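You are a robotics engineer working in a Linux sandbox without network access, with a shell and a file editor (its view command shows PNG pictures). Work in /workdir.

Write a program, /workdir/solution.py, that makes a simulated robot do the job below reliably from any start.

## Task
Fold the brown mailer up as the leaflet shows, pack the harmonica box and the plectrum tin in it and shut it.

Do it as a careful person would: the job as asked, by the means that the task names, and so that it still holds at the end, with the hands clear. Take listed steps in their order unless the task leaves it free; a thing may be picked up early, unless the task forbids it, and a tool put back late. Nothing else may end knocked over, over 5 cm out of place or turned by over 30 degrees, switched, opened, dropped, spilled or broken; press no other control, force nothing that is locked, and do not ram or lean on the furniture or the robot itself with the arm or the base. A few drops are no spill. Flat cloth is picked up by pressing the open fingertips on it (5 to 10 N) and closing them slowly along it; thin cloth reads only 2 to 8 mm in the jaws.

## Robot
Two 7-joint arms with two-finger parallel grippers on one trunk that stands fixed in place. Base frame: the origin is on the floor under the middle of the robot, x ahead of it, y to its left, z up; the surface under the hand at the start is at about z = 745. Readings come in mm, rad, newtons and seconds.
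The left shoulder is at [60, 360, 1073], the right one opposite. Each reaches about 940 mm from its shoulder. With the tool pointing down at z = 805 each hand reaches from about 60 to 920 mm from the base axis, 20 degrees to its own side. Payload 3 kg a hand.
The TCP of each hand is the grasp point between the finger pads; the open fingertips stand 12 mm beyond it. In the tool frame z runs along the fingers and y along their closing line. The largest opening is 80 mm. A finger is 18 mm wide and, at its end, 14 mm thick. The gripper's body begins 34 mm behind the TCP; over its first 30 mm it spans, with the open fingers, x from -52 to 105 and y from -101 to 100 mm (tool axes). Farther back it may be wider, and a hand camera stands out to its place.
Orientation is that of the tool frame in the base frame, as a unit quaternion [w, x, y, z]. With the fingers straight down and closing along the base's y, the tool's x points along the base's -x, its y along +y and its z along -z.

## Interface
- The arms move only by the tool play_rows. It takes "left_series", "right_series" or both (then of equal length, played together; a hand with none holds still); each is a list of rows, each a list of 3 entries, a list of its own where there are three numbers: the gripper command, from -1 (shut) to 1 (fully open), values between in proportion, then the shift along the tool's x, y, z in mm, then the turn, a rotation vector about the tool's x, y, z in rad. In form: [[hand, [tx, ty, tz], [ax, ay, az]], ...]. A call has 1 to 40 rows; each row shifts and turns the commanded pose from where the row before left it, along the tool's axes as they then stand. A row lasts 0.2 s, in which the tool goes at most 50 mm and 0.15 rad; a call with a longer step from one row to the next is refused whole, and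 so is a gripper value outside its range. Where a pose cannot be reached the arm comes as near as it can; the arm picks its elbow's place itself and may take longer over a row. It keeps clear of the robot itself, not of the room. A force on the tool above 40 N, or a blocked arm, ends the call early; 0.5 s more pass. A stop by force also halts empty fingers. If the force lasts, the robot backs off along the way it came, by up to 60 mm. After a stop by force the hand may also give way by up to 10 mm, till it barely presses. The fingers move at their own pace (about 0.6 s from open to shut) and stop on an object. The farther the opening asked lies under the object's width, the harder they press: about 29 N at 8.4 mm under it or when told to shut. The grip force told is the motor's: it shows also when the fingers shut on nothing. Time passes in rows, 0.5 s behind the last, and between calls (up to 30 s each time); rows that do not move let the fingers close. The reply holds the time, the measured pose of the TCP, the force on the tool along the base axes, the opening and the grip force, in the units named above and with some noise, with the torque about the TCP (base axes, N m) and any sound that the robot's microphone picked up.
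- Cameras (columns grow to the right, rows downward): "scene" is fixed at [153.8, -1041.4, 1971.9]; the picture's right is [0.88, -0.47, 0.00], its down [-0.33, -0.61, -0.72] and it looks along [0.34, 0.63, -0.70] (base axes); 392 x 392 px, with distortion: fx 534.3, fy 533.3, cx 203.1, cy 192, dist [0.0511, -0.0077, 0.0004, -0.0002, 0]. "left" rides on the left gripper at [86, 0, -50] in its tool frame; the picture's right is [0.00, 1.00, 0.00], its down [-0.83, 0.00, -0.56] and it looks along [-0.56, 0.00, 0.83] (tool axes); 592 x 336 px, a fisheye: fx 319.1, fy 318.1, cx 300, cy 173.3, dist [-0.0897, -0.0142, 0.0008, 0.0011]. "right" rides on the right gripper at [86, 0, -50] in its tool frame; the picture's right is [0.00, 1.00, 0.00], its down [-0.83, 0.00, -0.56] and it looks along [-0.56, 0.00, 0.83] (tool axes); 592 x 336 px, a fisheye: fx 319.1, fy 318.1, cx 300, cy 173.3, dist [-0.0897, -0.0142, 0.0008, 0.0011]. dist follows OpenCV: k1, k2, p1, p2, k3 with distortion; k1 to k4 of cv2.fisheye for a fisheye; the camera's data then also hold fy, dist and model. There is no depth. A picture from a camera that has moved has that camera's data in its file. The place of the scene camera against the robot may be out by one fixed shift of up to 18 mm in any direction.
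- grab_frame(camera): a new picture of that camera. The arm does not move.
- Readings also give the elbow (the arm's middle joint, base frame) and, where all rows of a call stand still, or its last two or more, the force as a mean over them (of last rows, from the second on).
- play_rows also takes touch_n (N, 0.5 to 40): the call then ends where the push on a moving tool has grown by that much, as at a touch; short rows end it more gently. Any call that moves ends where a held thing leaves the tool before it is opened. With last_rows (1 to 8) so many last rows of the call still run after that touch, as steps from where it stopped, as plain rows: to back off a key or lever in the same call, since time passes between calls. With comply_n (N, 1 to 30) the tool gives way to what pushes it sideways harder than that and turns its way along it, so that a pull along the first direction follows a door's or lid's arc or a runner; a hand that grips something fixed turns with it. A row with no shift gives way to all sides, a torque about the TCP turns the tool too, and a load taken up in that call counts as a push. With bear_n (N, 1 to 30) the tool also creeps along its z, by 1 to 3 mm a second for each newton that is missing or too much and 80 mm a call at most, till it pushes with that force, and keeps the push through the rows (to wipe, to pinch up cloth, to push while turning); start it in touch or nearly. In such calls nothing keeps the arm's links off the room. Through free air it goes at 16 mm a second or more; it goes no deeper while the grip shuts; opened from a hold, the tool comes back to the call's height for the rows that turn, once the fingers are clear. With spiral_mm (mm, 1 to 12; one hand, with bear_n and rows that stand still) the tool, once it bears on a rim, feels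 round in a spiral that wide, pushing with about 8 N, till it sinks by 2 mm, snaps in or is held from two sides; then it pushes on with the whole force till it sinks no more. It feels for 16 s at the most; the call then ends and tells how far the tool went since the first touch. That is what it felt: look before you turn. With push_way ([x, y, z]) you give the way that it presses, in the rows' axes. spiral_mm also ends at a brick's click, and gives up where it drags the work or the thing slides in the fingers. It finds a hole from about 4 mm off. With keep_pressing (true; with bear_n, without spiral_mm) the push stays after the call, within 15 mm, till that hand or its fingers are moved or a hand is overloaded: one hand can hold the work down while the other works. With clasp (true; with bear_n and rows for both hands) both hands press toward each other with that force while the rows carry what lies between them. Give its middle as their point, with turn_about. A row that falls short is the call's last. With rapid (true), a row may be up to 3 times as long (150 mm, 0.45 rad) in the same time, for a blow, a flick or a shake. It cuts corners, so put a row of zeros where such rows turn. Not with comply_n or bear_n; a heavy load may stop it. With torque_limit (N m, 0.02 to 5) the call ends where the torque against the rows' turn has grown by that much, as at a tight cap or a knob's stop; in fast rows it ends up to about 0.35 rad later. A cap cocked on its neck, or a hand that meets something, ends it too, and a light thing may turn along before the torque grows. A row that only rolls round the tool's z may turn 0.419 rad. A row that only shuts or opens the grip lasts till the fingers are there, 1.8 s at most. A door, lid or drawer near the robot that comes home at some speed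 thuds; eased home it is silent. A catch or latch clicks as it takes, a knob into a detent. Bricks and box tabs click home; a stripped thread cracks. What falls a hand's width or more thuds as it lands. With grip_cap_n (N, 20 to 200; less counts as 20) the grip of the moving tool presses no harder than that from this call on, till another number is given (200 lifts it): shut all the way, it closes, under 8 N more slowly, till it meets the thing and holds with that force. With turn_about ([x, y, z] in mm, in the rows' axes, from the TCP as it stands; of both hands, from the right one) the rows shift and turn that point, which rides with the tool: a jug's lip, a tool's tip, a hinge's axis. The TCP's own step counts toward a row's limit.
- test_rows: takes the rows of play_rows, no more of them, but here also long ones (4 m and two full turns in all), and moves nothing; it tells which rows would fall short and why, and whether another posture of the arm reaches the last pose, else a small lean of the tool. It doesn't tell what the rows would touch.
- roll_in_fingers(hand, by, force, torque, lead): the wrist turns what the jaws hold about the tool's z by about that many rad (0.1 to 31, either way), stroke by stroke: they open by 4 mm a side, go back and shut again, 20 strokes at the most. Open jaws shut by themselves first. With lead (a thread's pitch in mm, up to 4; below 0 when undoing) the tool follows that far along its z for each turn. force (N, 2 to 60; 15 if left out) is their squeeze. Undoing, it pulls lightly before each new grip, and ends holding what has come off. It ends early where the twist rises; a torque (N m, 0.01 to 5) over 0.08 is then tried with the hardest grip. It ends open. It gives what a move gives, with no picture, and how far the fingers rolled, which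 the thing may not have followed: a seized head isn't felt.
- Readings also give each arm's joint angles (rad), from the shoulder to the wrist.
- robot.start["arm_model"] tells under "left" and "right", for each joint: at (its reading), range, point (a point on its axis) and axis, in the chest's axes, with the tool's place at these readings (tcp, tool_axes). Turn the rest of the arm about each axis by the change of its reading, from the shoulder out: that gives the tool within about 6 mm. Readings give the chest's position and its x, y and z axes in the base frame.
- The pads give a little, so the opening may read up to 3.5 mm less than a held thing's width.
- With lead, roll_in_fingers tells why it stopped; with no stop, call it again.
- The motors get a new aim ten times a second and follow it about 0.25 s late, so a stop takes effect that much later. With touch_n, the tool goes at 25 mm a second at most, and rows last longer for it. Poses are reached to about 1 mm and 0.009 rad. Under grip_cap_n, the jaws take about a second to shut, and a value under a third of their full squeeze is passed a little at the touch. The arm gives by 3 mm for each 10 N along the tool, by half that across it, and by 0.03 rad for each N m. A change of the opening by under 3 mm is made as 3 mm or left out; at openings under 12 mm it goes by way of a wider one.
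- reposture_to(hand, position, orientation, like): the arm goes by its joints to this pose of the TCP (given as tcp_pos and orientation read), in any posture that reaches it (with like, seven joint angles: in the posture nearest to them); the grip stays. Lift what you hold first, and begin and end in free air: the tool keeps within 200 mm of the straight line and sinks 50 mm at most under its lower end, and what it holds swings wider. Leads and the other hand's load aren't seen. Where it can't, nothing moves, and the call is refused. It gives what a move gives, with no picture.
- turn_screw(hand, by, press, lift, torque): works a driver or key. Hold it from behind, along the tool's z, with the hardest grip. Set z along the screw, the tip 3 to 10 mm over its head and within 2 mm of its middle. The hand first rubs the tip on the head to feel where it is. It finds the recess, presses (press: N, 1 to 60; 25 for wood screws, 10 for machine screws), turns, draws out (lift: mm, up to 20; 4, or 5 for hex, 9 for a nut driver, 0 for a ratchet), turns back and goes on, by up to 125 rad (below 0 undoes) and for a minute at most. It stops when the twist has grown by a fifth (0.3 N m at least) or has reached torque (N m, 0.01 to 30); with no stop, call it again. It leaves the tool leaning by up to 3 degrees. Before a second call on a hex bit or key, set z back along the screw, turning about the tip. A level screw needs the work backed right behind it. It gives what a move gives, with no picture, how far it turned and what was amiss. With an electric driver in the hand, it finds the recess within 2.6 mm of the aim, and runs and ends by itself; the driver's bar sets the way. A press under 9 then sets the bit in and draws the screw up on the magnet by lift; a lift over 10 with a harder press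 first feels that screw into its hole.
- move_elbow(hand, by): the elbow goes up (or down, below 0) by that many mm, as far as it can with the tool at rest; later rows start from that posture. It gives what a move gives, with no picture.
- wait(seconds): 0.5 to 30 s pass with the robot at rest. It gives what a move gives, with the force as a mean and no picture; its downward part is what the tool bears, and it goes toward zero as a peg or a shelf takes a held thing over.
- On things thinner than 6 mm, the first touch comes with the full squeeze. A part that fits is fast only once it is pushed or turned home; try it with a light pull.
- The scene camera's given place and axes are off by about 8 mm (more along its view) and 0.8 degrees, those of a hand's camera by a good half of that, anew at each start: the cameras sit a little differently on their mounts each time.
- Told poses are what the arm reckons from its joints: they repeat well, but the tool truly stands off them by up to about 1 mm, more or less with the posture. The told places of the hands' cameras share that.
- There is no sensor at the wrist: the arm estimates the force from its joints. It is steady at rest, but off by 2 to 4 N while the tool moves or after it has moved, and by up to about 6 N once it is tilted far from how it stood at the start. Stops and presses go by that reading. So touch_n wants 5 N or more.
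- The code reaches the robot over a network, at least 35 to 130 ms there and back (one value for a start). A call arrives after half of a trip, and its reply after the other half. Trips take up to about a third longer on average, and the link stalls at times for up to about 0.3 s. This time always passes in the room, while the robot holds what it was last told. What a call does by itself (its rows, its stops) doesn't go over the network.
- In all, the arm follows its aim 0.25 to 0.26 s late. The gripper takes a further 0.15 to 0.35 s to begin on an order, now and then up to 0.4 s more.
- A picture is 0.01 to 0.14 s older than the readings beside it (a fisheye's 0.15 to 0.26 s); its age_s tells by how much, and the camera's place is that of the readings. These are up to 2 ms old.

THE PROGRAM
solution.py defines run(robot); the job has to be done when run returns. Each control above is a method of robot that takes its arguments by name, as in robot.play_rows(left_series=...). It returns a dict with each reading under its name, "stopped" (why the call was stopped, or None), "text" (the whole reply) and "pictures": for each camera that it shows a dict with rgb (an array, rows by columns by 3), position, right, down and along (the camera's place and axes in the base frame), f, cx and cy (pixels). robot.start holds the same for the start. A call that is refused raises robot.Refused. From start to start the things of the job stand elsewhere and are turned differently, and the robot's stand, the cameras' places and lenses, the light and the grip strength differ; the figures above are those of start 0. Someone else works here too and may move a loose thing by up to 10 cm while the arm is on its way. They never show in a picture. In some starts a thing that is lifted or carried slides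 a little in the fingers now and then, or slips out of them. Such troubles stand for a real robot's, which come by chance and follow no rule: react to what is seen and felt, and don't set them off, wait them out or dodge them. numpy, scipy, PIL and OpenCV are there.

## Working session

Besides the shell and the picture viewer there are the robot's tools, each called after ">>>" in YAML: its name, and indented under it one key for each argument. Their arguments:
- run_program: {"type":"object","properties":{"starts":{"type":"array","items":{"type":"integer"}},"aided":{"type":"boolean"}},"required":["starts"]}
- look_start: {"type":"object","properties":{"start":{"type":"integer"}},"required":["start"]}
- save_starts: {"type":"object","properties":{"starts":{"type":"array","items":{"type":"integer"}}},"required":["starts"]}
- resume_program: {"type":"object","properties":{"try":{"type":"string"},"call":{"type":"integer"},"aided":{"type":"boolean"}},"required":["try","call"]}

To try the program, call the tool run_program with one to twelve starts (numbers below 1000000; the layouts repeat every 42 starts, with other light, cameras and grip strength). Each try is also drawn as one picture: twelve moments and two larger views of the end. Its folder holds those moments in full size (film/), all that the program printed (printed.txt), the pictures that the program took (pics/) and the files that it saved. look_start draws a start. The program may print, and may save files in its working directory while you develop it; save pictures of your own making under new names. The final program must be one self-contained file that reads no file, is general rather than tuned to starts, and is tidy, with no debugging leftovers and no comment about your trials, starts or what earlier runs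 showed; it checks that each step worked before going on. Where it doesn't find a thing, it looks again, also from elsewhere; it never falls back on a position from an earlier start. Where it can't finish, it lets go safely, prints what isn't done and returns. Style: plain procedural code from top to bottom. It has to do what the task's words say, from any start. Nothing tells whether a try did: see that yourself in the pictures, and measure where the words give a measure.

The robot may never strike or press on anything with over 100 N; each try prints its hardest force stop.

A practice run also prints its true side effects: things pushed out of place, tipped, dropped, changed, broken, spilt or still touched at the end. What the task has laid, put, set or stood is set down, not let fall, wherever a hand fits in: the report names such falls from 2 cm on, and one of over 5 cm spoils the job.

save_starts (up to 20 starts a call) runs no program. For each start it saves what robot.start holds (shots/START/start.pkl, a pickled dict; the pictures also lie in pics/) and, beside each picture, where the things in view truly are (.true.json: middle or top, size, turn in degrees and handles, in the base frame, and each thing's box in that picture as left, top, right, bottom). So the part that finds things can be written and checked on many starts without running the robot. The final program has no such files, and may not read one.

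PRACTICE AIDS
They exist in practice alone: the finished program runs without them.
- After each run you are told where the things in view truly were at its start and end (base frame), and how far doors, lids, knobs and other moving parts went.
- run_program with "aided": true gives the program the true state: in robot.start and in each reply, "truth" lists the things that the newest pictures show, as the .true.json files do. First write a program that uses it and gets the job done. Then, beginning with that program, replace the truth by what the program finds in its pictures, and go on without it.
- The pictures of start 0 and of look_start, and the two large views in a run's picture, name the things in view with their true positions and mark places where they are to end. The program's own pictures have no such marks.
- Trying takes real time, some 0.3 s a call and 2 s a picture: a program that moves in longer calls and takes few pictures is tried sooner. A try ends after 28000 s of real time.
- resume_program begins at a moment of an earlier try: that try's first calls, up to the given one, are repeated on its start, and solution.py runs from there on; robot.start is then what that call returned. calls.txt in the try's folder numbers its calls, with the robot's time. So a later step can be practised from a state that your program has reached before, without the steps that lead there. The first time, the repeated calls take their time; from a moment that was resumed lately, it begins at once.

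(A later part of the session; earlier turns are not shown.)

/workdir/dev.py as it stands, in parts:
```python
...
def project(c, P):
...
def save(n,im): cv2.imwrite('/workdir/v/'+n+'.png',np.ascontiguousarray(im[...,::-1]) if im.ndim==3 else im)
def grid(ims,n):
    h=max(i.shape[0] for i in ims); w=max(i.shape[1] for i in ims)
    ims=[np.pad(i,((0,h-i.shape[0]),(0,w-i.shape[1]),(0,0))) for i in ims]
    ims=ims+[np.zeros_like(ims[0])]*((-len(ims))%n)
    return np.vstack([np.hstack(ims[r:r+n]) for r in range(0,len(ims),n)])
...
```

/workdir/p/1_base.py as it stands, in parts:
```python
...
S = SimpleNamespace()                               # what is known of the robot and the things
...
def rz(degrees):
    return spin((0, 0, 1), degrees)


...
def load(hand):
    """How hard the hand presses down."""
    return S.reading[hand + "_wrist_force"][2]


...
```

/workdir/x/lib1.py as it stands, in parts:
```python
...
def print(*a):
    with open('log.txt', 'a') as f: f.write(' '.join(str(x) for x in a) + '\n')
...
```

>>> run_program:
  starts: [53,56,64,69,70,81]
  aided: true

```text
start 53: the program ran to its end; ended at 11 s after 12 calls; force stops 0; side effects: none; picture: runs/041_start53/film.png
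truly, at the start (base frame, mm): brown mailer middle [596.0, 88.0, 746.0], turned 131.0 degrees; harmonica box middle [713.0, 281.0, 756.0], turned -70.0 degrees; brown mailer inside top [593.0, 85.0, 748.0], turned 131.0 degrees; plectrum tin middle [701.0, -198.0, 754.0], turned 138.0 degrees; brown mailer right inner wall middle [472.0, 230.0, 746.0], turned to 0.0 degrees (shut 90.0, open 0.0); brown mailer right wall top middle [494.0, 204.0, 746.0], turned to 0.0 degrees (shut 90.0, open 0.0); brown mailer right front ear middle [589.0, 227.0, 746.0], turned to -0.0 degrees (shut 90.0, open 0.0); brown mailer right outer wall middle [517.0, 178.0, 746.0], turned to -0.0 degrees (shut 90.0, open 0.0); brown mailer left inner wall middle [721.0, -55.0, 746.0], turned to 0.0 degrees (shut 90.0, open 0.0); brown mailer left back ear middle [604.0, -52.0, 746.0], turned to 0.0 degrees (shut 90.0, open 0.0); brown mailer left wall top middle [698.0, -29.0, 746.0], turned to 0.0 degrees (shut 90.0, open 0.0); brown mailer right back ear middle [459.0, 113.0, 746.0], turned to 0.0 degrees (shut 90.0, open 0.0); brown mailer left lid wing middle [531.0, -103.0, 746.0], turned to 0.0 degrees (shut 90.0, open 0.0); brown mailer left outer wall middle [675.0, -3.0, 746.0], turned to -0.0 degrees (shut 90.0, open 0.0); brown mailer front wall middle [662.0, 145.0, 746.0], turned to 0.0 degrees (shut 90.0, open 0.0); brown mailer back wall middle [530.0, 29.0, 746.0], turned to -0.0 degrees (shut 90.0, open 0.0)
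truly, at the end (base frame, mm): brown mailer middle [596.0, 88.0, 746.0], turned 131.0 degrees; harmonica box middle [713.0, 281.0, 756.0], turned -70.0 degrees; brown mailer inside top [593.0, 85.0, 748.0], turned 131.0 degrees; plectrum tin middle [701.0, -198.0, 754.0], turned 138.0 degrees; brown mailer right outer wall middle [517.0, 178.0, 746.0], turned to -0.0 degrees (shut 90.0, open 0.0); brown mailer right wall top middle [494.0, 204.0, 746.0], turned to 0.0 degrees (shut 90.0, open 0.0); brown mailer right back ear middle [459.0, 113.0, 746.0], turned to 0.0 degrees (shut 90.0, open 0.0); brown mailer left lid wing middle [531.0, -103.0, 746.0], turned to 0.0 degrees (shut 90.0, open 0.0); brown mailer right inner wall middle [472.0, 230.0, 746.0], turned to 0.0 degrees (shut 90.0, open 0.0); brown mailer tuck flap middle [403.0, -82.0, 746.0], turned to -0.0 degrees (shut 90.0, open 0.0); brown mailer right front ear middle [589.0, 227.0, 746.0], turned to -0.0 degrees (shut 90.0, open 0.0); brown mailer back wall middle [530.0, 29.0, 746.0], turned to -0.0 degrees (shut 90.0, open 0.0); brown mailer lid middle [465.0, -27.0, 746.0], turned to -0.0 degrees (shut 90.0, open 0.0); brown mailer left back ear middle [604.0, -52.0, 746.0], turned to 0.0 degrees (shut 90.0, open 0.0); brown mailer right lid wing middle [399.0, 48.0, 746.0], turned to 0.0 degrees (shut 90.0, open 0.0); brown mailer front wall middle [662.0, 145.0, 746.0], turned to 0.0 degrees (shut 90.0, open 0.0)
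truly, parts that move: brown mailer right inner wall turns from 90 (shut) to 0 (open) degrees: 0 at the start, 0 to 0 on the way, 0 at the end; brown mailer right wall top turns from 90 (shut) to 0 (open) degrees: 0 at the start, 0 to 0 on the way, 0 at the end; brown mailer right front ear turns from 90 (shut) to 0 (open) degrees: -0 at the start, -0 to -0 on the way, -0 at the end; brown mailer right outer wall turns from 90 (shut) to 0 (open) degrees: -0 at the start, -0 to -0 on the way, -0 at the end; brown mailer left inner wall turns from 90 (shut) to 0 (open) degrees: 0 at the start, 0 to 0 on the way, 0 at the end; brown mailer left back ear turns from 90 (shut) to 0 (open) degrees: 0 at the start, 0 to 0 on the way, 0 at the end; brown mailer left wall top turns from 90 (shut) to 0 (open) degrees: 0 at the start, 0 to 0 on the way, 0 at the end; brown mailer right back ear turns from 90 (shut) to 0 (open) degrees: 0 at the start, 0 to 0 on the way, 0 at the end

start 56: the program ran to its end; ended at 13 s after 12 calls; force stops 0; side effects: none; picture: runs/041_start56/film.png
truly, at the start (base frame, mm): brown mailer middle [531.0, 37.0, 746.0], turned 16.0 degrees; harmonica box middle [697.0, 264.0, 756.0], turned -143.0 degrees; brown mailer inside top [529.0, 41.0, 748.0], turned 16.0 degrees; plectrum tin middle [675.0, -249.0, 754.0], turned 20.0 degrees; reel table middle [515.0, -420.0, 752.0], turned -90.0 degrees; reel nut middle [440.0, -405.0, 752.0], turned -90.0 degrees; brown mailer left front ear middle [449.0, -77.0, 746.0], turned to -0.0 degrees (shut 90.0, open 0.0); brown mailer front wall middle [555.0, -47.0, 746.0], turned to 0.0 degrees (shut 90.0, open 0.0); empty reel middle [640.0, -452.0, 750.0], turned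 -90.0 degrees; guide roller middle [525.0, -500.0, 754.0], turned -90.0 degrees; roller cap middle [460.0, -500.0, 751.0], turned -90.0 degrees; playback head middle [390.0, -485.0, 765.0], turned -90.0 degrees; brown mailer right front ear middle [660.0, -15.0, 746.0], turned to -0.0 degrees (shut 90.0, open 0.0); brown mailer left outer wall middle [415.0, 3.0, 746.0], turned to -0.0 degrees (shut 90.0, open 0.0); brown mailer left wall top middle [382.0, -7.0, 746.0], turned to -0.0 degrees (shut 90.0, open 0.0); erase head middle [390.0, -525.0, 765.0], turned -90.0 degrees
truly, at the end (base frame, mm): brown mailer middle [531.0, 37.0, 746.0], turned 16.0 degrees; harmonica box middle [697.0, 264.0, 756.0], turned -143.0 degrees; brown mailer inside top [529.0, 41.0, 748.0], turned 16.0 degrees; plectrum tin middle [675.0, -249.0, 754.0], turned 20.0 degrees; brown mailer back wall middle [506.0, 121.0, 746.0], turned to -0.0 degrees (shut 90.0, open 0.0); brown mailer lid middle [481.0, 204.0, 746.0], turned to -0.0 degrees (shut 90.0, open 0.0); brown mailer left front ear middle [449.0, -77.0, 746.0], turned to -0.0 degrees (shut 90.0, open 0.0); brown mailer right back ear middle [612.0, 151.0, 746.0], turned to 0.0 degrees (shut 90.0, open 0.0); brown mailer right lid wing middle [578.0, 233.0, 746.0], turned to 0.0 degrees (shut 90.0, open 0.0); brown mailer left back ear middle [401.0, 89.0, 746.0], turned to 0.0 degrees (shut 90.0, open 0.0); brown mailer front wall middle [555.0, -47.0, 746.0], turned to 0.0 degrees (shut 90.0, open 0.0); brown mailer left lid wing middle [385.0, 176.0, 746.0], turned to 0.0 degrees (shut 90.0, open 0.0); brown mailer tuck flap middle [458.0, 284.0, 746.0], turned to -0.0 degrees (shut 90.0, open 0.0); brown mailer right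 outer wall middle [646.0, 71.0, 746.0], turned to -0.0 degrees (shut 90.0, open 0.0); brown mailer left outer wall middle [415.0, 3.0, 746.0], turned to -0.0 degrees (shut 90.0, open 0.0); brown mailer left wall top middle [382.0, -7.0, 746.0], turned to -0.0 degrees (shut 90.0, open 0.0)
truly, parts that move: brown mailer left front ear turns from 90 (shut) to 0 (open) degrees: -0 at the start, -0 to -0 on the way, -0 at the end; brown mailer front wall turns from 90 (shut) to 0 (open) degrees: 0 at the start, 0 to 0 on the way, 0 at the end; brown mailer right front ear turns from 90 (shut) to 0 (open) degrees: -0 at the start, -0 to -0 on the way, -0 at the end; brown mailer left outer wall turns from 90 (shut) to 0 (open) degrees: -0 at the start, -0 to -0 on the way, -0 at the end; brown mailer left wall top turns from 90 (shut) to 0 (open) degrees: -0 at the start, -0 to -0 on the way, -0 at the end; brown mailer left lid wing turns from 90 (shut) to 0 (open) degrees: 0 at the start, 0 to 0 on the way, 0 at the end; brown mailer lid turns from 90 (shut) to 0 (open) degrees: -0 at the start, -0 to -0 on the way, -0 at the end; brown mailer left back ear turns from 90 (shut) to 0 (open) degrees: 0 at the start, 0 to 0 on the way, 0 at the end

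start 64: the program ran to its end; ended at 10 s after 12 calls; force stops 0; side effects: none; picture: runs/041_start64/film.png
truly, at the start (base frame, mm): brown mailer middle [632.0, -165.0, 746.0], turned -104.0 degrees; harmonica box middle [794.0, 163.0, 756.0], turned 38.0 degrees; brown mailer inside top [636.0, -166.0, 748.0], turned -104.0 degrees; plectrum tin middle [845.0, -377.0, 754.0], turned -116.0 degrees; brown mailer right front ear middle [522.0, -251.0, 746.0], turned to -0.0 degrees (shut 90.0, open 0.0); brown mailer right inner wall middle [587.0, -349.0, 746.0], turned to 0.0 degrees (shut 90.0, open 0.0); brown mailer right wall top middle [596.0, -315.0, 746.0], turned to 0.0 degrees (shut 90.0, open 0.0); brown mailer right outer wall middle [604.0, -281.0, 746.0], turned to -0.0 degrees (shut 90.0, open 0.0); reel nut middle [590.0, -505.0, 752.0], turned -90.0 degrees; playback head middle [540.0, -585.0, 765.0], turned -90.0 degrees; brown mailer front wall middle [547.0, -144.0, 746.0], turned to 0.0 degrees (shut 90.0, open 0.0); brown mailer right back ear middle [690.0, -292.0, 746.0], turned to 0.0 degrees (shut 90.0, open 0.0); reel table middle [665.0, -520.0, 752.0], turned -90.0 degrees; erase head middle [540.0, -625.0, 765.0], turned -90.0 degrees; brown mailer left front ear middle [574.0, -38.0, 746.0], turned to -0.0 degrees (shut 90.0, open 0.0); brown mailer left inner wall middle [677.0, 19.0, 746.0], turned to 0.0 degrees (shut 90.0, open 0.0)
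truly, at the end (base frame, mm): brown mailer middle [632.0, -165.0, 746.0], turned -104.0 degrees; harmonica box middle [794.0, 163.0, 756.0], turned 38.0 degrees; brown mailer inside top [636.0, -166.0, 748.0], turned -104.0 degrees; plectrum tin middle [845.0, -377.0, 754.0], turned -116.0 degrees; brown mailer front wall middle [547.0, -144.0, 746.0], turned to 0.0 degrees (shut 90.0, open 0.0); brown mailer right front ear middle [522.0, -251.0, 746.0], turned to -0.0 degrees (shut 90.0, open 0.0); brown mailer left front ear middle [574.0, -38.0, 746.0], turned to -0.0 degrees (shut 90.0, open 0.0); brown mailer right outer wall middle [604.0, -281.0, 746.0], turned to -0.0 degrees (shut 90.0, open 0.0); brown mailer left outer wall middle [661.0, -48.0, 746.0], turned to -0.0 degrees (shut 90.0, open 0.0); brown mailer right wall top middle [596.0, -315.0, 746.0], turned to 0.0 degrees (shut 90.0, open 0.0); brown mailer left wall top middle [669.0, -14.0, 746.0], turned to 0.0 degrees (shut 90.0, open 0.0); brown mailer right inner wall middle [587.0, -349.0, 746.0], turned to 0.0 degrees (shut 90.0, open 0.0); brown mailer left inner wall middle [677.0, 19.0, 746.0], turned to 0.0 degrees (shut 90.0, open 0.0); brown mailer back wall middle [718.0, -186.0, 746.0], turned to -0.0 degrees (shut 90.0, open 0.0); brown mailer right back ear middle [690.0, -292.0, 746.0], turned to 0.0 degrees (shut 90.0, open 0.0); brown mailer left back ear middle [743.0, -79.0, 746.0], turned to 0.0 degrees (shut 90.0, open 0.0)
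truly, parts that move: brown mailer right front ear turns from 90 (shut) to 0 (open) degrees: -0 at the start, -0 to -0 on the way, -0 at the end; brown mailer right inner wall turns from 90 (shut) to 0 (open) degrees: 0 at the start, 0 to 0 on the way, 0 at the end; brown mailer right wall top turns from 90 (shut) to 0 (open) degrees: 0 at the start, 0 to 0 on the way, 0 at the end; brown mailer right outer wall turns from 90 (shut) to 0 (open) degrees: -0 at the start, -0 to -0 on the way, -0 at the end; brown mailer front wall turns from 90 (shut) to 0 (open) degrees: 0 at the start, 0 to 0 on the way, 0 at the end; brown mailer right back ear turns from 90 (shut) to 0 (open) degrees: 0 at the start, 0 to 0 on the way, 0 at the end; brown mailer left front ear turns from 90 (shut) to 0 (open) degrees: -0 at the start, -0 to -0 on the way, -0 at the end; brown mailer left inner wall turns from 90 (shut) to 0 (open) degrees: 0 at the start, 0 to 0 on the way, 0 at the end

start 69: the program ran to its end; ended at 13 s after 12 calls; force stops 0; side effects: none; picture: runs/041_start69/film.png
truly, at the start (base frame, mm): brown mailer middle [536.0, 157.0, 746.0], turned -78.0 degrees; harmonica box middle [707.0, 374.0, 756.0], turned -4.0 degrees; brown mailer inside top [540.0, 158.0, 748.0], turned -78.0 degrees; plectrum tin middle [751.0, -166.0, 754.0], turned -129.0 degrees; brown mailer right inner wall middle [575.0, -28.0, 746.0], turned to 0.0 degrees (shut 90.0, open 0.0); brown mailer right wall top middle [568.0, 6.0, 746.0], turned to 0.0 degrees (shut 90.0, open 0.0); brown mailer right outer wall middle [560.0, 40.0, 746.0], turned to -0.0 degrees (shut 90.0, open 0.0); reel nut middle [490.0, -305.0, 752.0], turned -90.0 degrees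; reel table middle [565.0, -320.0, 752.0], turned -90.0 degrees; brown mailer right front ear middle [474.0, 32.0, 746.0], turned to -0.0 degrees (shut 90.0, open 0.0); brown mailer right back ear middle [643.0, 68.0, 746.0], turned to 0.0 degrees (shut 90.0, open 0.0); empty reel middle [690.0, -352.0, 750.0], turned -90.0 degrees; guide roller middle [575.0, -400.0, 754.0], turned -90.0 degrees; playback head middle [440.0, -385.0, 765.0], turned -90.0 degrees; roller cap middle [510.0, -400.0, 751.0], turned -90.0 degrees; brown mailer right lid wing middle [727.0, 95.0, 746.0], turned to 0.0 degrees (shut 90.0, open 0.0)
truly, at the end (base frame, mm): brown mailer middle [536.0, 157.0, 746.0], turned -78.0 degrees; harmonica box middle [707.0, 374.0, 756.0], turned -4.0 degrees; brown mailer inside top [540.0, 158.0, 748.0], turned -78.0 degrees; plectrum tin middle [751.0, -166.0, 754.0], turned -129.0 degrees; brown mailer front wall middle [450.0, 139.0, 746.0], turned to 0.0 degrees (shut 90.0, open 0.0); brown mailer left front ear middle [428.0, 247.0, 746.0], turned to -0.0 degrees (shut 90.0, open 0.0); brown mailer right front ear middle [474.0, 32.0, 746.0], turned to -0.0 degrees (shut 90.0, open 0.0); brown mailer back wall middle [622.0, 176.0, 746.0], turned to -0.0 degrees (shut 90.0, open 0.0); brown mailer left outer wall middle [511.0, 275.0, 746.0], turned to -0.0 degrees (shut 90.0, open 0.0); brown mailer right outer wall middle [560.0, 40.0, 746.0], turned to -0.0 degrees (shut 90.0, open 0.0); brown mailer right inner wall middle [575.0, -28.0, 746.0], turned to 0.0 degrees (shut 90.0, open 0.0); reel nut middle [490.0, -305.0, 752.0], turned -90.0 degrees; brown mailer left wall top middle [504.0, 309.0, 746.0], turned to 0.0 degrees (shut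 90.0, open 0.0); brown mailer right wall top middle [568.0, 6.0, 746.0], turned to 0.0 degrees (shut 90.0, open 0.0); brown mailer left back ear middle [598.0, 283.0, 746.0], turned to 0.0 degrees (shut 90.0, open 0.0); brown mailer right back ear middle [643.0, 68.0, 746.0], turned to 0.0 degrees (shut 90.0, open 0.0)
truly, parts that move: brown mailer right inner wall turns from 90 (shut) to 0 (open) degrees: 0 at the start, 0 to 0 on the way, 0 at the end; brown mailer right wall top turns from 90 (shut) to 0 (open) degrees: 0 at the start, 0 to 0 on the way, 0 at the end; brown mailer right outer wall turns from 90 (shut) to 0 (open) degrees: -0 at the start, -0 to -0 on the way, -0 at the end; brown mailer right front ear turns from 90 (shut) to 0 (open) degrees: -0 at the start, -0 to -0 on the way, -0 at the end; brown mailer right back ear turns from 90 (shut) to 0 (open) degrees: 0 at the start, 0 to 0 on the way, 0 at the end; brown mailer right lid wing turns from 90 (shut) to 0 (open) degrees: 0 at the start, 0 to 0 on the way, 0 at the end; brown mailer front wall turns from 90 (shut) to 0 (open) degrees: 0 at the start, 0 to 0 on the way, 0 at the end; brown mailer left front ear turns from 90 (shut) to 0 (open) degrees: -0 at the start, -0 to -0 on the way, -0 at the end

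start 70: the program ran to its end; ended at 10 s after 12 calls; force stops 0; side effects: none; picture: runs/041_start70/film.png
truly, at the start (base frame, mm): brown mailer middle [600.0, -9.0, 746.0], turned 50.0 degrees; harmonica box middle [674.0, 246.0, 756.0], turned -134.0 degrees; brown mailer inside top [597.0, -6.0, 748.0], turned 50.0 degrees; plectrum tin middle [785.0, -327.0, 754.0], turned 77.0 degrees; brown mailer right lid wing middle [531.0, 180.0, 746.0], turned to 0.0 degrees (shut 90.0, open 0.0); brown mailer lid middle [466.0, 103.0, 746.0], turned to -0.0 degrees (shut 90.0, open 0.0); brown mailer tuck flap middle [403.0, 157.0, 746.0], turned to -0.0 degrees (shut 90.0, open 0.0); brown mailer right back ear middle [604.0, 131.0, 746.0], turned to 0.0 degrees (shut 90.0, open 0.0); brown mailer back wall middle [532.0, 48.0, 746.0], turned to -0.0 degrees (shut 90.0, open 0.0); brown mailer left lid wing middle [401.0, 27.0, 746.0], turned to 0.0 degrees (shut 90.0, open 0.0); brown mailer left inner wall middle [478.0, -154.0, 746.0], turned to 0.0 degrees (shut 90.0, open 0.0); brown mailer right outer wall middle [677.0, 83.0, 746.0], turned to -0.0 degrees (shut 90.0, open 0.0); brown mailer left back ear middle [463.0, -37.0, 746.0], turned to 0.0 degrees (shut 90.0, open 0.0); brown mailer left wall top middle [500.0, -127.0, 746.0], turned to 0.0 degrees (shut 90.0, open 0.0); brown mailer right wall top middle [699.0, 110.0, 746.0], turned to 0.0 degrees (shut 90.0, open 0.0); brown mailer left front ear middle [595.0, -149.0, 746.0], turned to -0.0 degrees (shut 90.0, open 0.0)
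truly, at the end (base frame, mm): brown mailer middle [600.0, -9.0, 746.0], turned 50.0 degrees; harmonica box middle [674.0, 246.0, 756.0], turned -134.0 degrees; brown mailer inside top [597.0, -6.0, 748.0], turned 50.0 degrees; plectrum tin middle [785.0, -327.0, 754.0], turned 77.0 degrees; brown mailer left inner wall middle [478.0, -154.0, 746.0], turned to 0.0 degrees (shut 90.0, open 0.0); brown mailer left wall top middle [500.0, -127.0, 746.0], turned to 0.0 degrees (shut 90.0, open 0.0); brown mailer right lid wing middle [531.0, 180.0, 746.0], turned to 0.0 degrees (shut 90.0, open 0.0); brown mailer left outer wall middle [522.0, -101.0, 746.0], turned to -0.0 degrees (shut 90.0, open 0.0); brown mailer lid middle [466.0, 103.0, 746.0], turned to -0.0 degrees (shut 90.0, open 0.0); brown mailer left front ear middle [595.0, -149.0, 746.0], turned to -0.0 degrees (shut 90.0, open 0.0); brown mailer tuck flap middle [403.0, 157.0, 746.0], turned to -0.0 degrees (shut 90.0, open 0.0); brown mailer right back ear middle [604.0, 131.0, 746.0], turned to 0.0 degrees (shut 90.0, open 0.0); brown mailer back wall middle [532.0, 48.0, 746.0], turned to -0.0 degrees (shut 90.0, open 0.0); brown mailer left back ear middle [463.0, -37.0, 746.0], turned to 0.0 degrees (shut 90.0, open 0.0); brown mailer left lid wing middle [401.0, 27.0, 746.0], turned to 0.0 degrees (shut 90.0, open 0.0); brown mailer front wall middle [667.0, -65.0, 746.0], turned to 0.0 degrees (shut 90.0, open 0.0)
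truly, parts that move: brown mailer right lid wing turns from 90 (shut) to 0 (open) degrees: 0 at the start, 0 to 0 on the way, 0 at the end; brown mailer lid turns from 90 (shut) to 0 (open) degrees: -0 at the start, -0 to -0 on the way, -0 at the end; brown mailer tuck flap turns from 90 (shut) to 0 (open) degrees: -0 at the start, -0 to -0 on the way, -0 at the end; brown mailer right back ear turns from 90 (shut) to 0 (open) degrees: 0 at the start, 0 to 0 on the way, 0 at the end; brown mailer back wall turns from 90 (shut) to 0 (open) degrees: -0 at the start, -0 to -0 on the way, -0 at the end; brown mailer left lid wing turns from 90 (shut) to 0 (open) degrees: 0 at the start, 0 to 0 on the way, 0 at the end; brown mailer left inner wall turns from 90 (shut) to 0 (open) degrees: 0 at the start, 0 to 0 on the way, 0 at the end; brown mailer right outer wall turns from 90 (shut) to 0 (open) degrees: -0 at the start, -0 to -0 on the way, -0 at the end

start 81: the program ran to its end; ended at 11 s after 12 calls; force stops 0; side effects: none; picture: runs/041_start81/film.png
truly, at the start (base frame, mm): brown mailer middle [442.0, -113.0, 746.0], turned -89.0 degrees; harmonica box middle [641.0, 246.0, 756.0], turned 41.0 degrees; brown mailer inside top [446.0, -113.0, 748.0], turned -89.0 degrees; plectrum tin middle [765.0, -233.0, 754.0], turned 1.0 degrees; brown mailer right back ear middle [530.0, -221.0, 746.0], turned to 0.0 degrees (shut 90.0, open 0.0); brown mailer right inner wall middle [445.0, -302.0, 746.0], turned to 0.0 degrees (shut 90.0, open 0.0); brown mailer right lid wing middle [618.0, -210.0, 746.0], turned to 0.0 degrees (shut 90.0, open 0.0); empty reel middle [590.0, -502.0, 750.0], turned -90.0 degrees; reel table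 middle [465.0, -470.0, 752.0], turned -90.0 degrees; brown mailer right wall top middle [445.0, -268.0, 746.0], turned to 0.0 degrees (shut 90.0, open 0.0); brown mailer right outer wall middle [444.0, -233.0, 746.0], turned to -0.0 degrees (shut 90.0, open 0.0); reel nut middle [390.0, -455.0, 752.0], turned -90.0 degrees; leaflet middle [837.0, 28.0, 878.0], turned -86.0 degrees; guide roller middle [475.0, -550.0, 754.0], turned -90.0 degrees; brown mailer left lid wing middle [614.0, -9.0, 746.0], turned to 0.0 degrees (shut 90.0, open 0.0); brown mailer left inner wall middle [438.0, 76.0, 746.0], turned to 0.0 degrees (shut 90.0, open 0.0)
truly, at the end (base frame, mm): brown mailer middle [442.0, -113.0, 746.0], turned -89.0 degrees; harmonica box middle [641.0, 246.0, 756.0], turned 41.0 degrees; brown mailer inside top [446.0, -113.0, 748.0], turned -89.0 degrees; plectrum tin middle [765.0, -233.0, 754.0], turned 1.0 degrees; brown mailer back wall middle [530.0, -111.0, 746.0], turned to -0.0 degrees (shut 90.0, open 0.0); brown mailer right back ear middle [530.0, -221.0, 746.0], turned to 0.0 degrees (shut 90.0, open 0.0); brown mailer left inner wall middle [438.0, 76.0, 746.0], turned to 0.0 degrees (shut 90.0, open 0.0); brown mailer right outer wall middle [444.0, -233.0, 746.0], turned to -0.0 degrees (shut 90.0, open 0.0); brown mailer lid middle [616.0, -109.0, 746.0], turned to -0.0 degrees (shut 90.0, open 0.0); brown mailer left wall top middle [439.0, 42.0, 746.0], turned to 0.0 degrees (shut 90.0, open 0.0); brown mailer right wall top middle [445.0, -268.0, 746.0], turned to 0.0 degrees (shut 90.0, open 0.0); brown mailer right lid wing middle [618.0, -210.0, 746.0], turned to 0.0 degrees (shut 90.0, open 0.0); brown mailer front wall middle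 [354.0, -115.0, 746.0], turned to 0.0 degrees (shut 90.0, open 0.0); brown mailer left back ear middle [526.0, -1.0, 746.0], turned to 0.0 degrees (shut 90.0, open 0.0); brown mailer left outer wall middle [439.0, 7.0, 746.0], turned to -0.0 degrees (shut 90.0, open 0.0); brown mailer right front ear middle [357.0, -224.0, 746.0], turned to -0.0 degrees (shut 90.0, open 0.0)
truly, parts that move: brown mailer right back ear turns from 90 (shut) to 0 (open) degrees: 0 at the start, 0 to 0 on the way, 0 at the end; brown mailer right inner wall turns from 90 (shut) to 0 (open) degrees: 0 at the start, 0 to 0 on the way, 0 at the end; brown mailer right lid wing turns from 90 (shut) to 0 (open) degrees: 0 at the start, 0 to 0 on the way, 0 at the end; brown mailer right wall top turns from 90 (shut) to 0 (open) degrees: 0 at the start, 0 to 0 on the way, 0 at the end; brown mailer right outer wall turns from 90 (shut) to 0 (open) degrees: -0 at the start, -0 to -0 on the way, -0 at the end; brown mailer left lid wing turns from 90 (shut) to 0 (open) degrees: 0 at the start, 0 to 0 on the way, 0 at the end; brown mailer left inner wall turns from 90 (shut) to 0 (open) degrees: 0 at the start, 0 to 0 on the way, 0 at the end; brown mailer right front ear turns from 90 (shut) to 0 (open) degrees: -0 at the start, -0 to -0 on the way, -0 at the end
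```

```bash
cd /workdir && cat > /tmp/v1.py <<'EOF'
import sys; sys.path.insert(0,'/workdir')
import pickle, dev, cv2, numpy as np
ims=[]
for s in (53,69):
    V=pickle.load(open(f'/workdir/runs/041_start{s}/views.pkl','rb'))
    for v in V[2:8]: ims.append(v['pic']['rgb'])
    for v in V[2:]:
        h=v['hand']; print(s,h,np.round(np.array(v['reading'][h+'_tcp_pos'])-v['aimed']['tcp'],1),np.round(v['reading'][h+'_joint angles'],1))
dev.save('a',dev.grid(ims,2)[::1,::1][:336*3])
dev.save('b',dev.grid(ims,2)[336*3:])
print({k:(v if k!='rgb' else v.shape) for k,v in V[3]['pic'].items()})
print([t for t in V[3]['truth'] if t['name']=='leaflet'])
EOF
python3 /tmp/v1.py
```

```text
53 left [-0.9  0.3 -0.3] [ 0.2 -0.4  0.2  2.3  0.1  1.3  0.5]
53 right [-0.8  0.3 -0.2] [ 0.3 -0.4  0.1  2.3  0.1  1.3  0.6]
53 left [-0.2  0.2  0. ] [ 0.3 -0.1 -0.   2.2 -0.   1.  -1.4]
53 right [-0.4  0.2 -0.1] [ 0.4 -0.1 -0.1  2.2 -0.   1.  -1.4]
53 left [-0.3  0.6  0. ] [ 0.3 -0.3  0.1  2.4  0.   1.  -0.7]
53 right [-0.8 -0.1 -0.2] [ 0.4 -0.3  0.   2.4  0.   1.  -0.7]
53 left [-0.9  0.3 -0.5] [ 0.3 -0.   0.2  2.4  0.   0.7 -0.1]
53 right [-0.3  0.7 -0.2] [ 0.4 -0.   0.1  2.4 -0.   0.8 -0.1]
69 left [ 0.5 -0.1  0.6] [-0.6 -0.6  0.8  2.3  0.5  1.4  0.2]
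69 right [-0.  -0.1  0.5] [ 0.3 -0.4  0.1  2.3  0.1  1.3  0.6]
69 left [0.3 0.3 0.8] [-0.4 -0.1  0.7  2.2  0.1  1.  -1.5]
69 right [-0.4 -0.7  0.3] [ 0.4 -0.1 -0.2  2.2 -0.   1.  -1.4]
69 left [0.4 0.  0.4] [-0.4 -0.4  0.8  2.4  0.3  1.1 -0.9]
69 right [-0.3 -0.6  0.1] [ 0.4 -0.3 -0.   2.4 -0.   1.  -0.6]
69 left [0.1 0.2 0.5] [-0.6 -0.   1.   2.4  0.   0.8 -0.1]
69 right [-0.4 -0.8  0.1] [ 0.4 -0.   0.   2.4  0.   0.8 -0.1]
{'position': array([ 351.9, -156.7, 1187.3]), 'right': array([ 0.1735,  0.9849, -0.0025]), 'down': array([ 0.869 , -0.152 ,  0.4711]), 'along': array([ 0.4635, -0.0839, -0.8821]), 'f': 319.1, 'cx': 300.0, 'cy': 173.3, 'fy': 318.1, 'dist': array([-0.0897, -0.0142,  0.0008,  0.0011]), 'model': 'fisheye', 'age_s': 0.172, 'rgb': (336, 592, 3)}
[]
```

View /workdir/v/b.png

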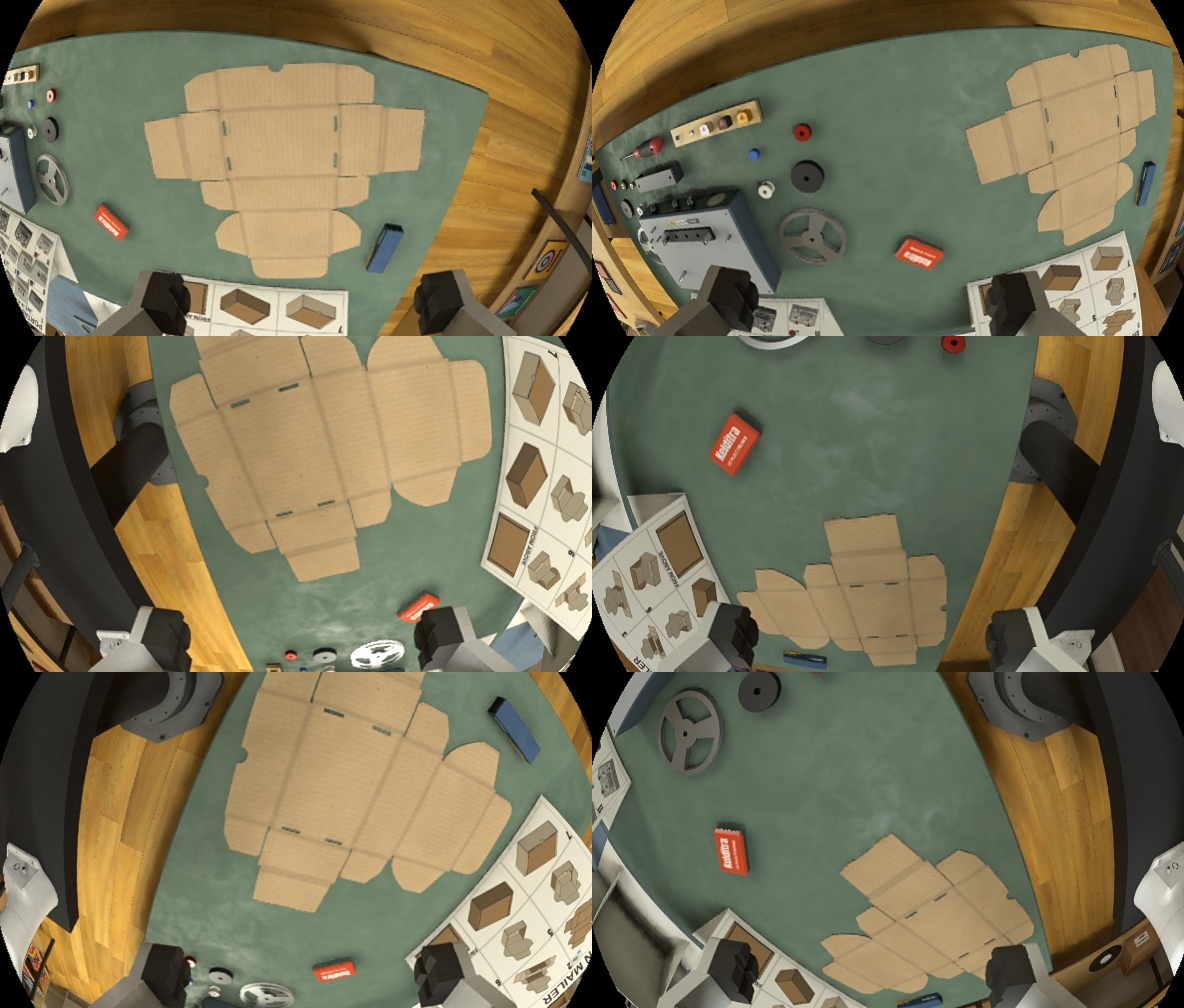

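```bash
cd /workdir && cat > /tmp/c1.py <<'EOF'
import sys; sys.path.insert(0,'/workdir')
import pickle, dev, cv2, numpy as np, glob, geo
L=pickle.load(open('layouts.pkl','rb'))
def chroma(rgb):
    c=np.log(cv2.GaussianBlur(rgb.astype(np.float32),(0,0),.8)+4)
    return np.dstack([c[...,0]-c[...,1],c[...,1]-c[...,2]]),c.mean(2)
def pix(pic,t,pts):
    P=np.array(pts,float)@geo.rz(t['yaw']).T+[*t['centre'][:2],745]; uv=np.round(dev.project(pic,P)).astype(int)
    ok=(uv[:,0]>30)&(uv[:,0]<560)&(uv[:,1]>3)&(uv[:,1]<240); return uv[ok]
rows=[]
g=lambda a,b,z,n=12:[(x,y,z) for x in np.linspace(-a,a,n) for y in np.linspace(-b,b,n)]
pics=[]
for d in glob.glob('shots/*/start.pkl'):
    n=int(d.split('/')[1]); S=pickle.load(open(d,'rb'))
    for h in ('left','right'): pics.append((n,h,S['pictures'][h]))
for d in glob.glob('runs/041*/views.pkl'):
    n=int(d.split('start')[1].split('/')[0])
    for v in pickle.load(open(d,'rb'))[2:]: pics.append((n,v['hand'],v['pic']))
out={k:[] for k in ('table','card','tin','harm','grey','bright')}
for n,h,p in pics:
    C,B=chroma(p['rgb']); T=L[n%42]
    m=(C[...,0]<-.08)&(C[...,1]>-.1)&(B>3.5); t=np.median(C[m],0); out['table'].append(t); out['bright'].append([np.median(B[m]),m.mean()])
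    for k,name,pts in (('card','brown mailer',[(x,y+80,3) for x,y,z in g(65,180,3)]),('tin','plectrum tin',g(33,20,19)),('harm','harmonica box',g(45,12,22))):
        uv=pix(p,T[name],pts)
        if len(uv)>70: out[k].append(np.r_[np.median(C[uv[:,1],uv[:,0]],0)-t,np.median(B[uv[:,1],uv[:,0]])-np.median(B[m])])
np.set_printoptions(precision=2,suppress=True)
for k,v in out.items():
    if v: print(k,len(v)); print(np.percentile(v,[0,5,50,95,100],axis=0).T)
# scatter of one
ims=[]
for i in (-1,-5,-12,-20,-30,-44):
    n,h,p=pics[i]; C,B=chroma(p['rgb']); m=(C[...,0]<-.08)&(C[...,1]>-.1)&(B>3.5); C=C-np.median(C[m],0); k=B>3.2
    H=np.histogram2d(-C[k][:,1],C[k][:,0],bins=300,range=((-1.3,.9),(-.6,1.6)))[0]; im=np.repeat((255-np.clip(np.log1p(H)*50,0,255)).astype(np.uint8)[...,None],3,2).copy()
    for v in np.arange(-.5,1.6,.5): cv2.line(im,(int((v+.6)/2.2*300),0),(int((v+.6)/2.2*300),300),(255,150,150)); cv2.line(im,(0,int((1.3-v)/2.2*300)),(300,int((1.3-v)/2.2*300)),(255,150,150))
    ims.append(im)
dev.save('a',dev.grid(ims,3))
EOF
python3 /tmp/c1.py
```

```text
table 148
[[-0.26 -0.2  -0.14 -0.1  -0.09]
 [ 0.02  0.09  0.15  0.2   0.27]]
card 136
[[0.26 0.29 0.31 0.32 0.33]
 [0.11 0.12 0.13 0.15 0.17]
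 [0.15 0.24 0.33 0.45 0.52]]
tin 89
[[ 0.41  0.53  0.8   1.01  1.04]
 [-0.04  0.02  0.12  0.24  0.28]
 [-0.2  -0.08  0.07  0.26  0.39]]
harm 87
[[-0.14 -0.13 -0.11 -0.09 -0.06]
 [-0.41 -0.4  -0.38 -0.34 -0.22]
 [-0.87 -0.39 -0.15 -0.01  0.05]]
bright 148
[[4.47 4.56 4.73 4.96 5.05]
 [0.06 0.2  0.34 0.48 0.58]]
```

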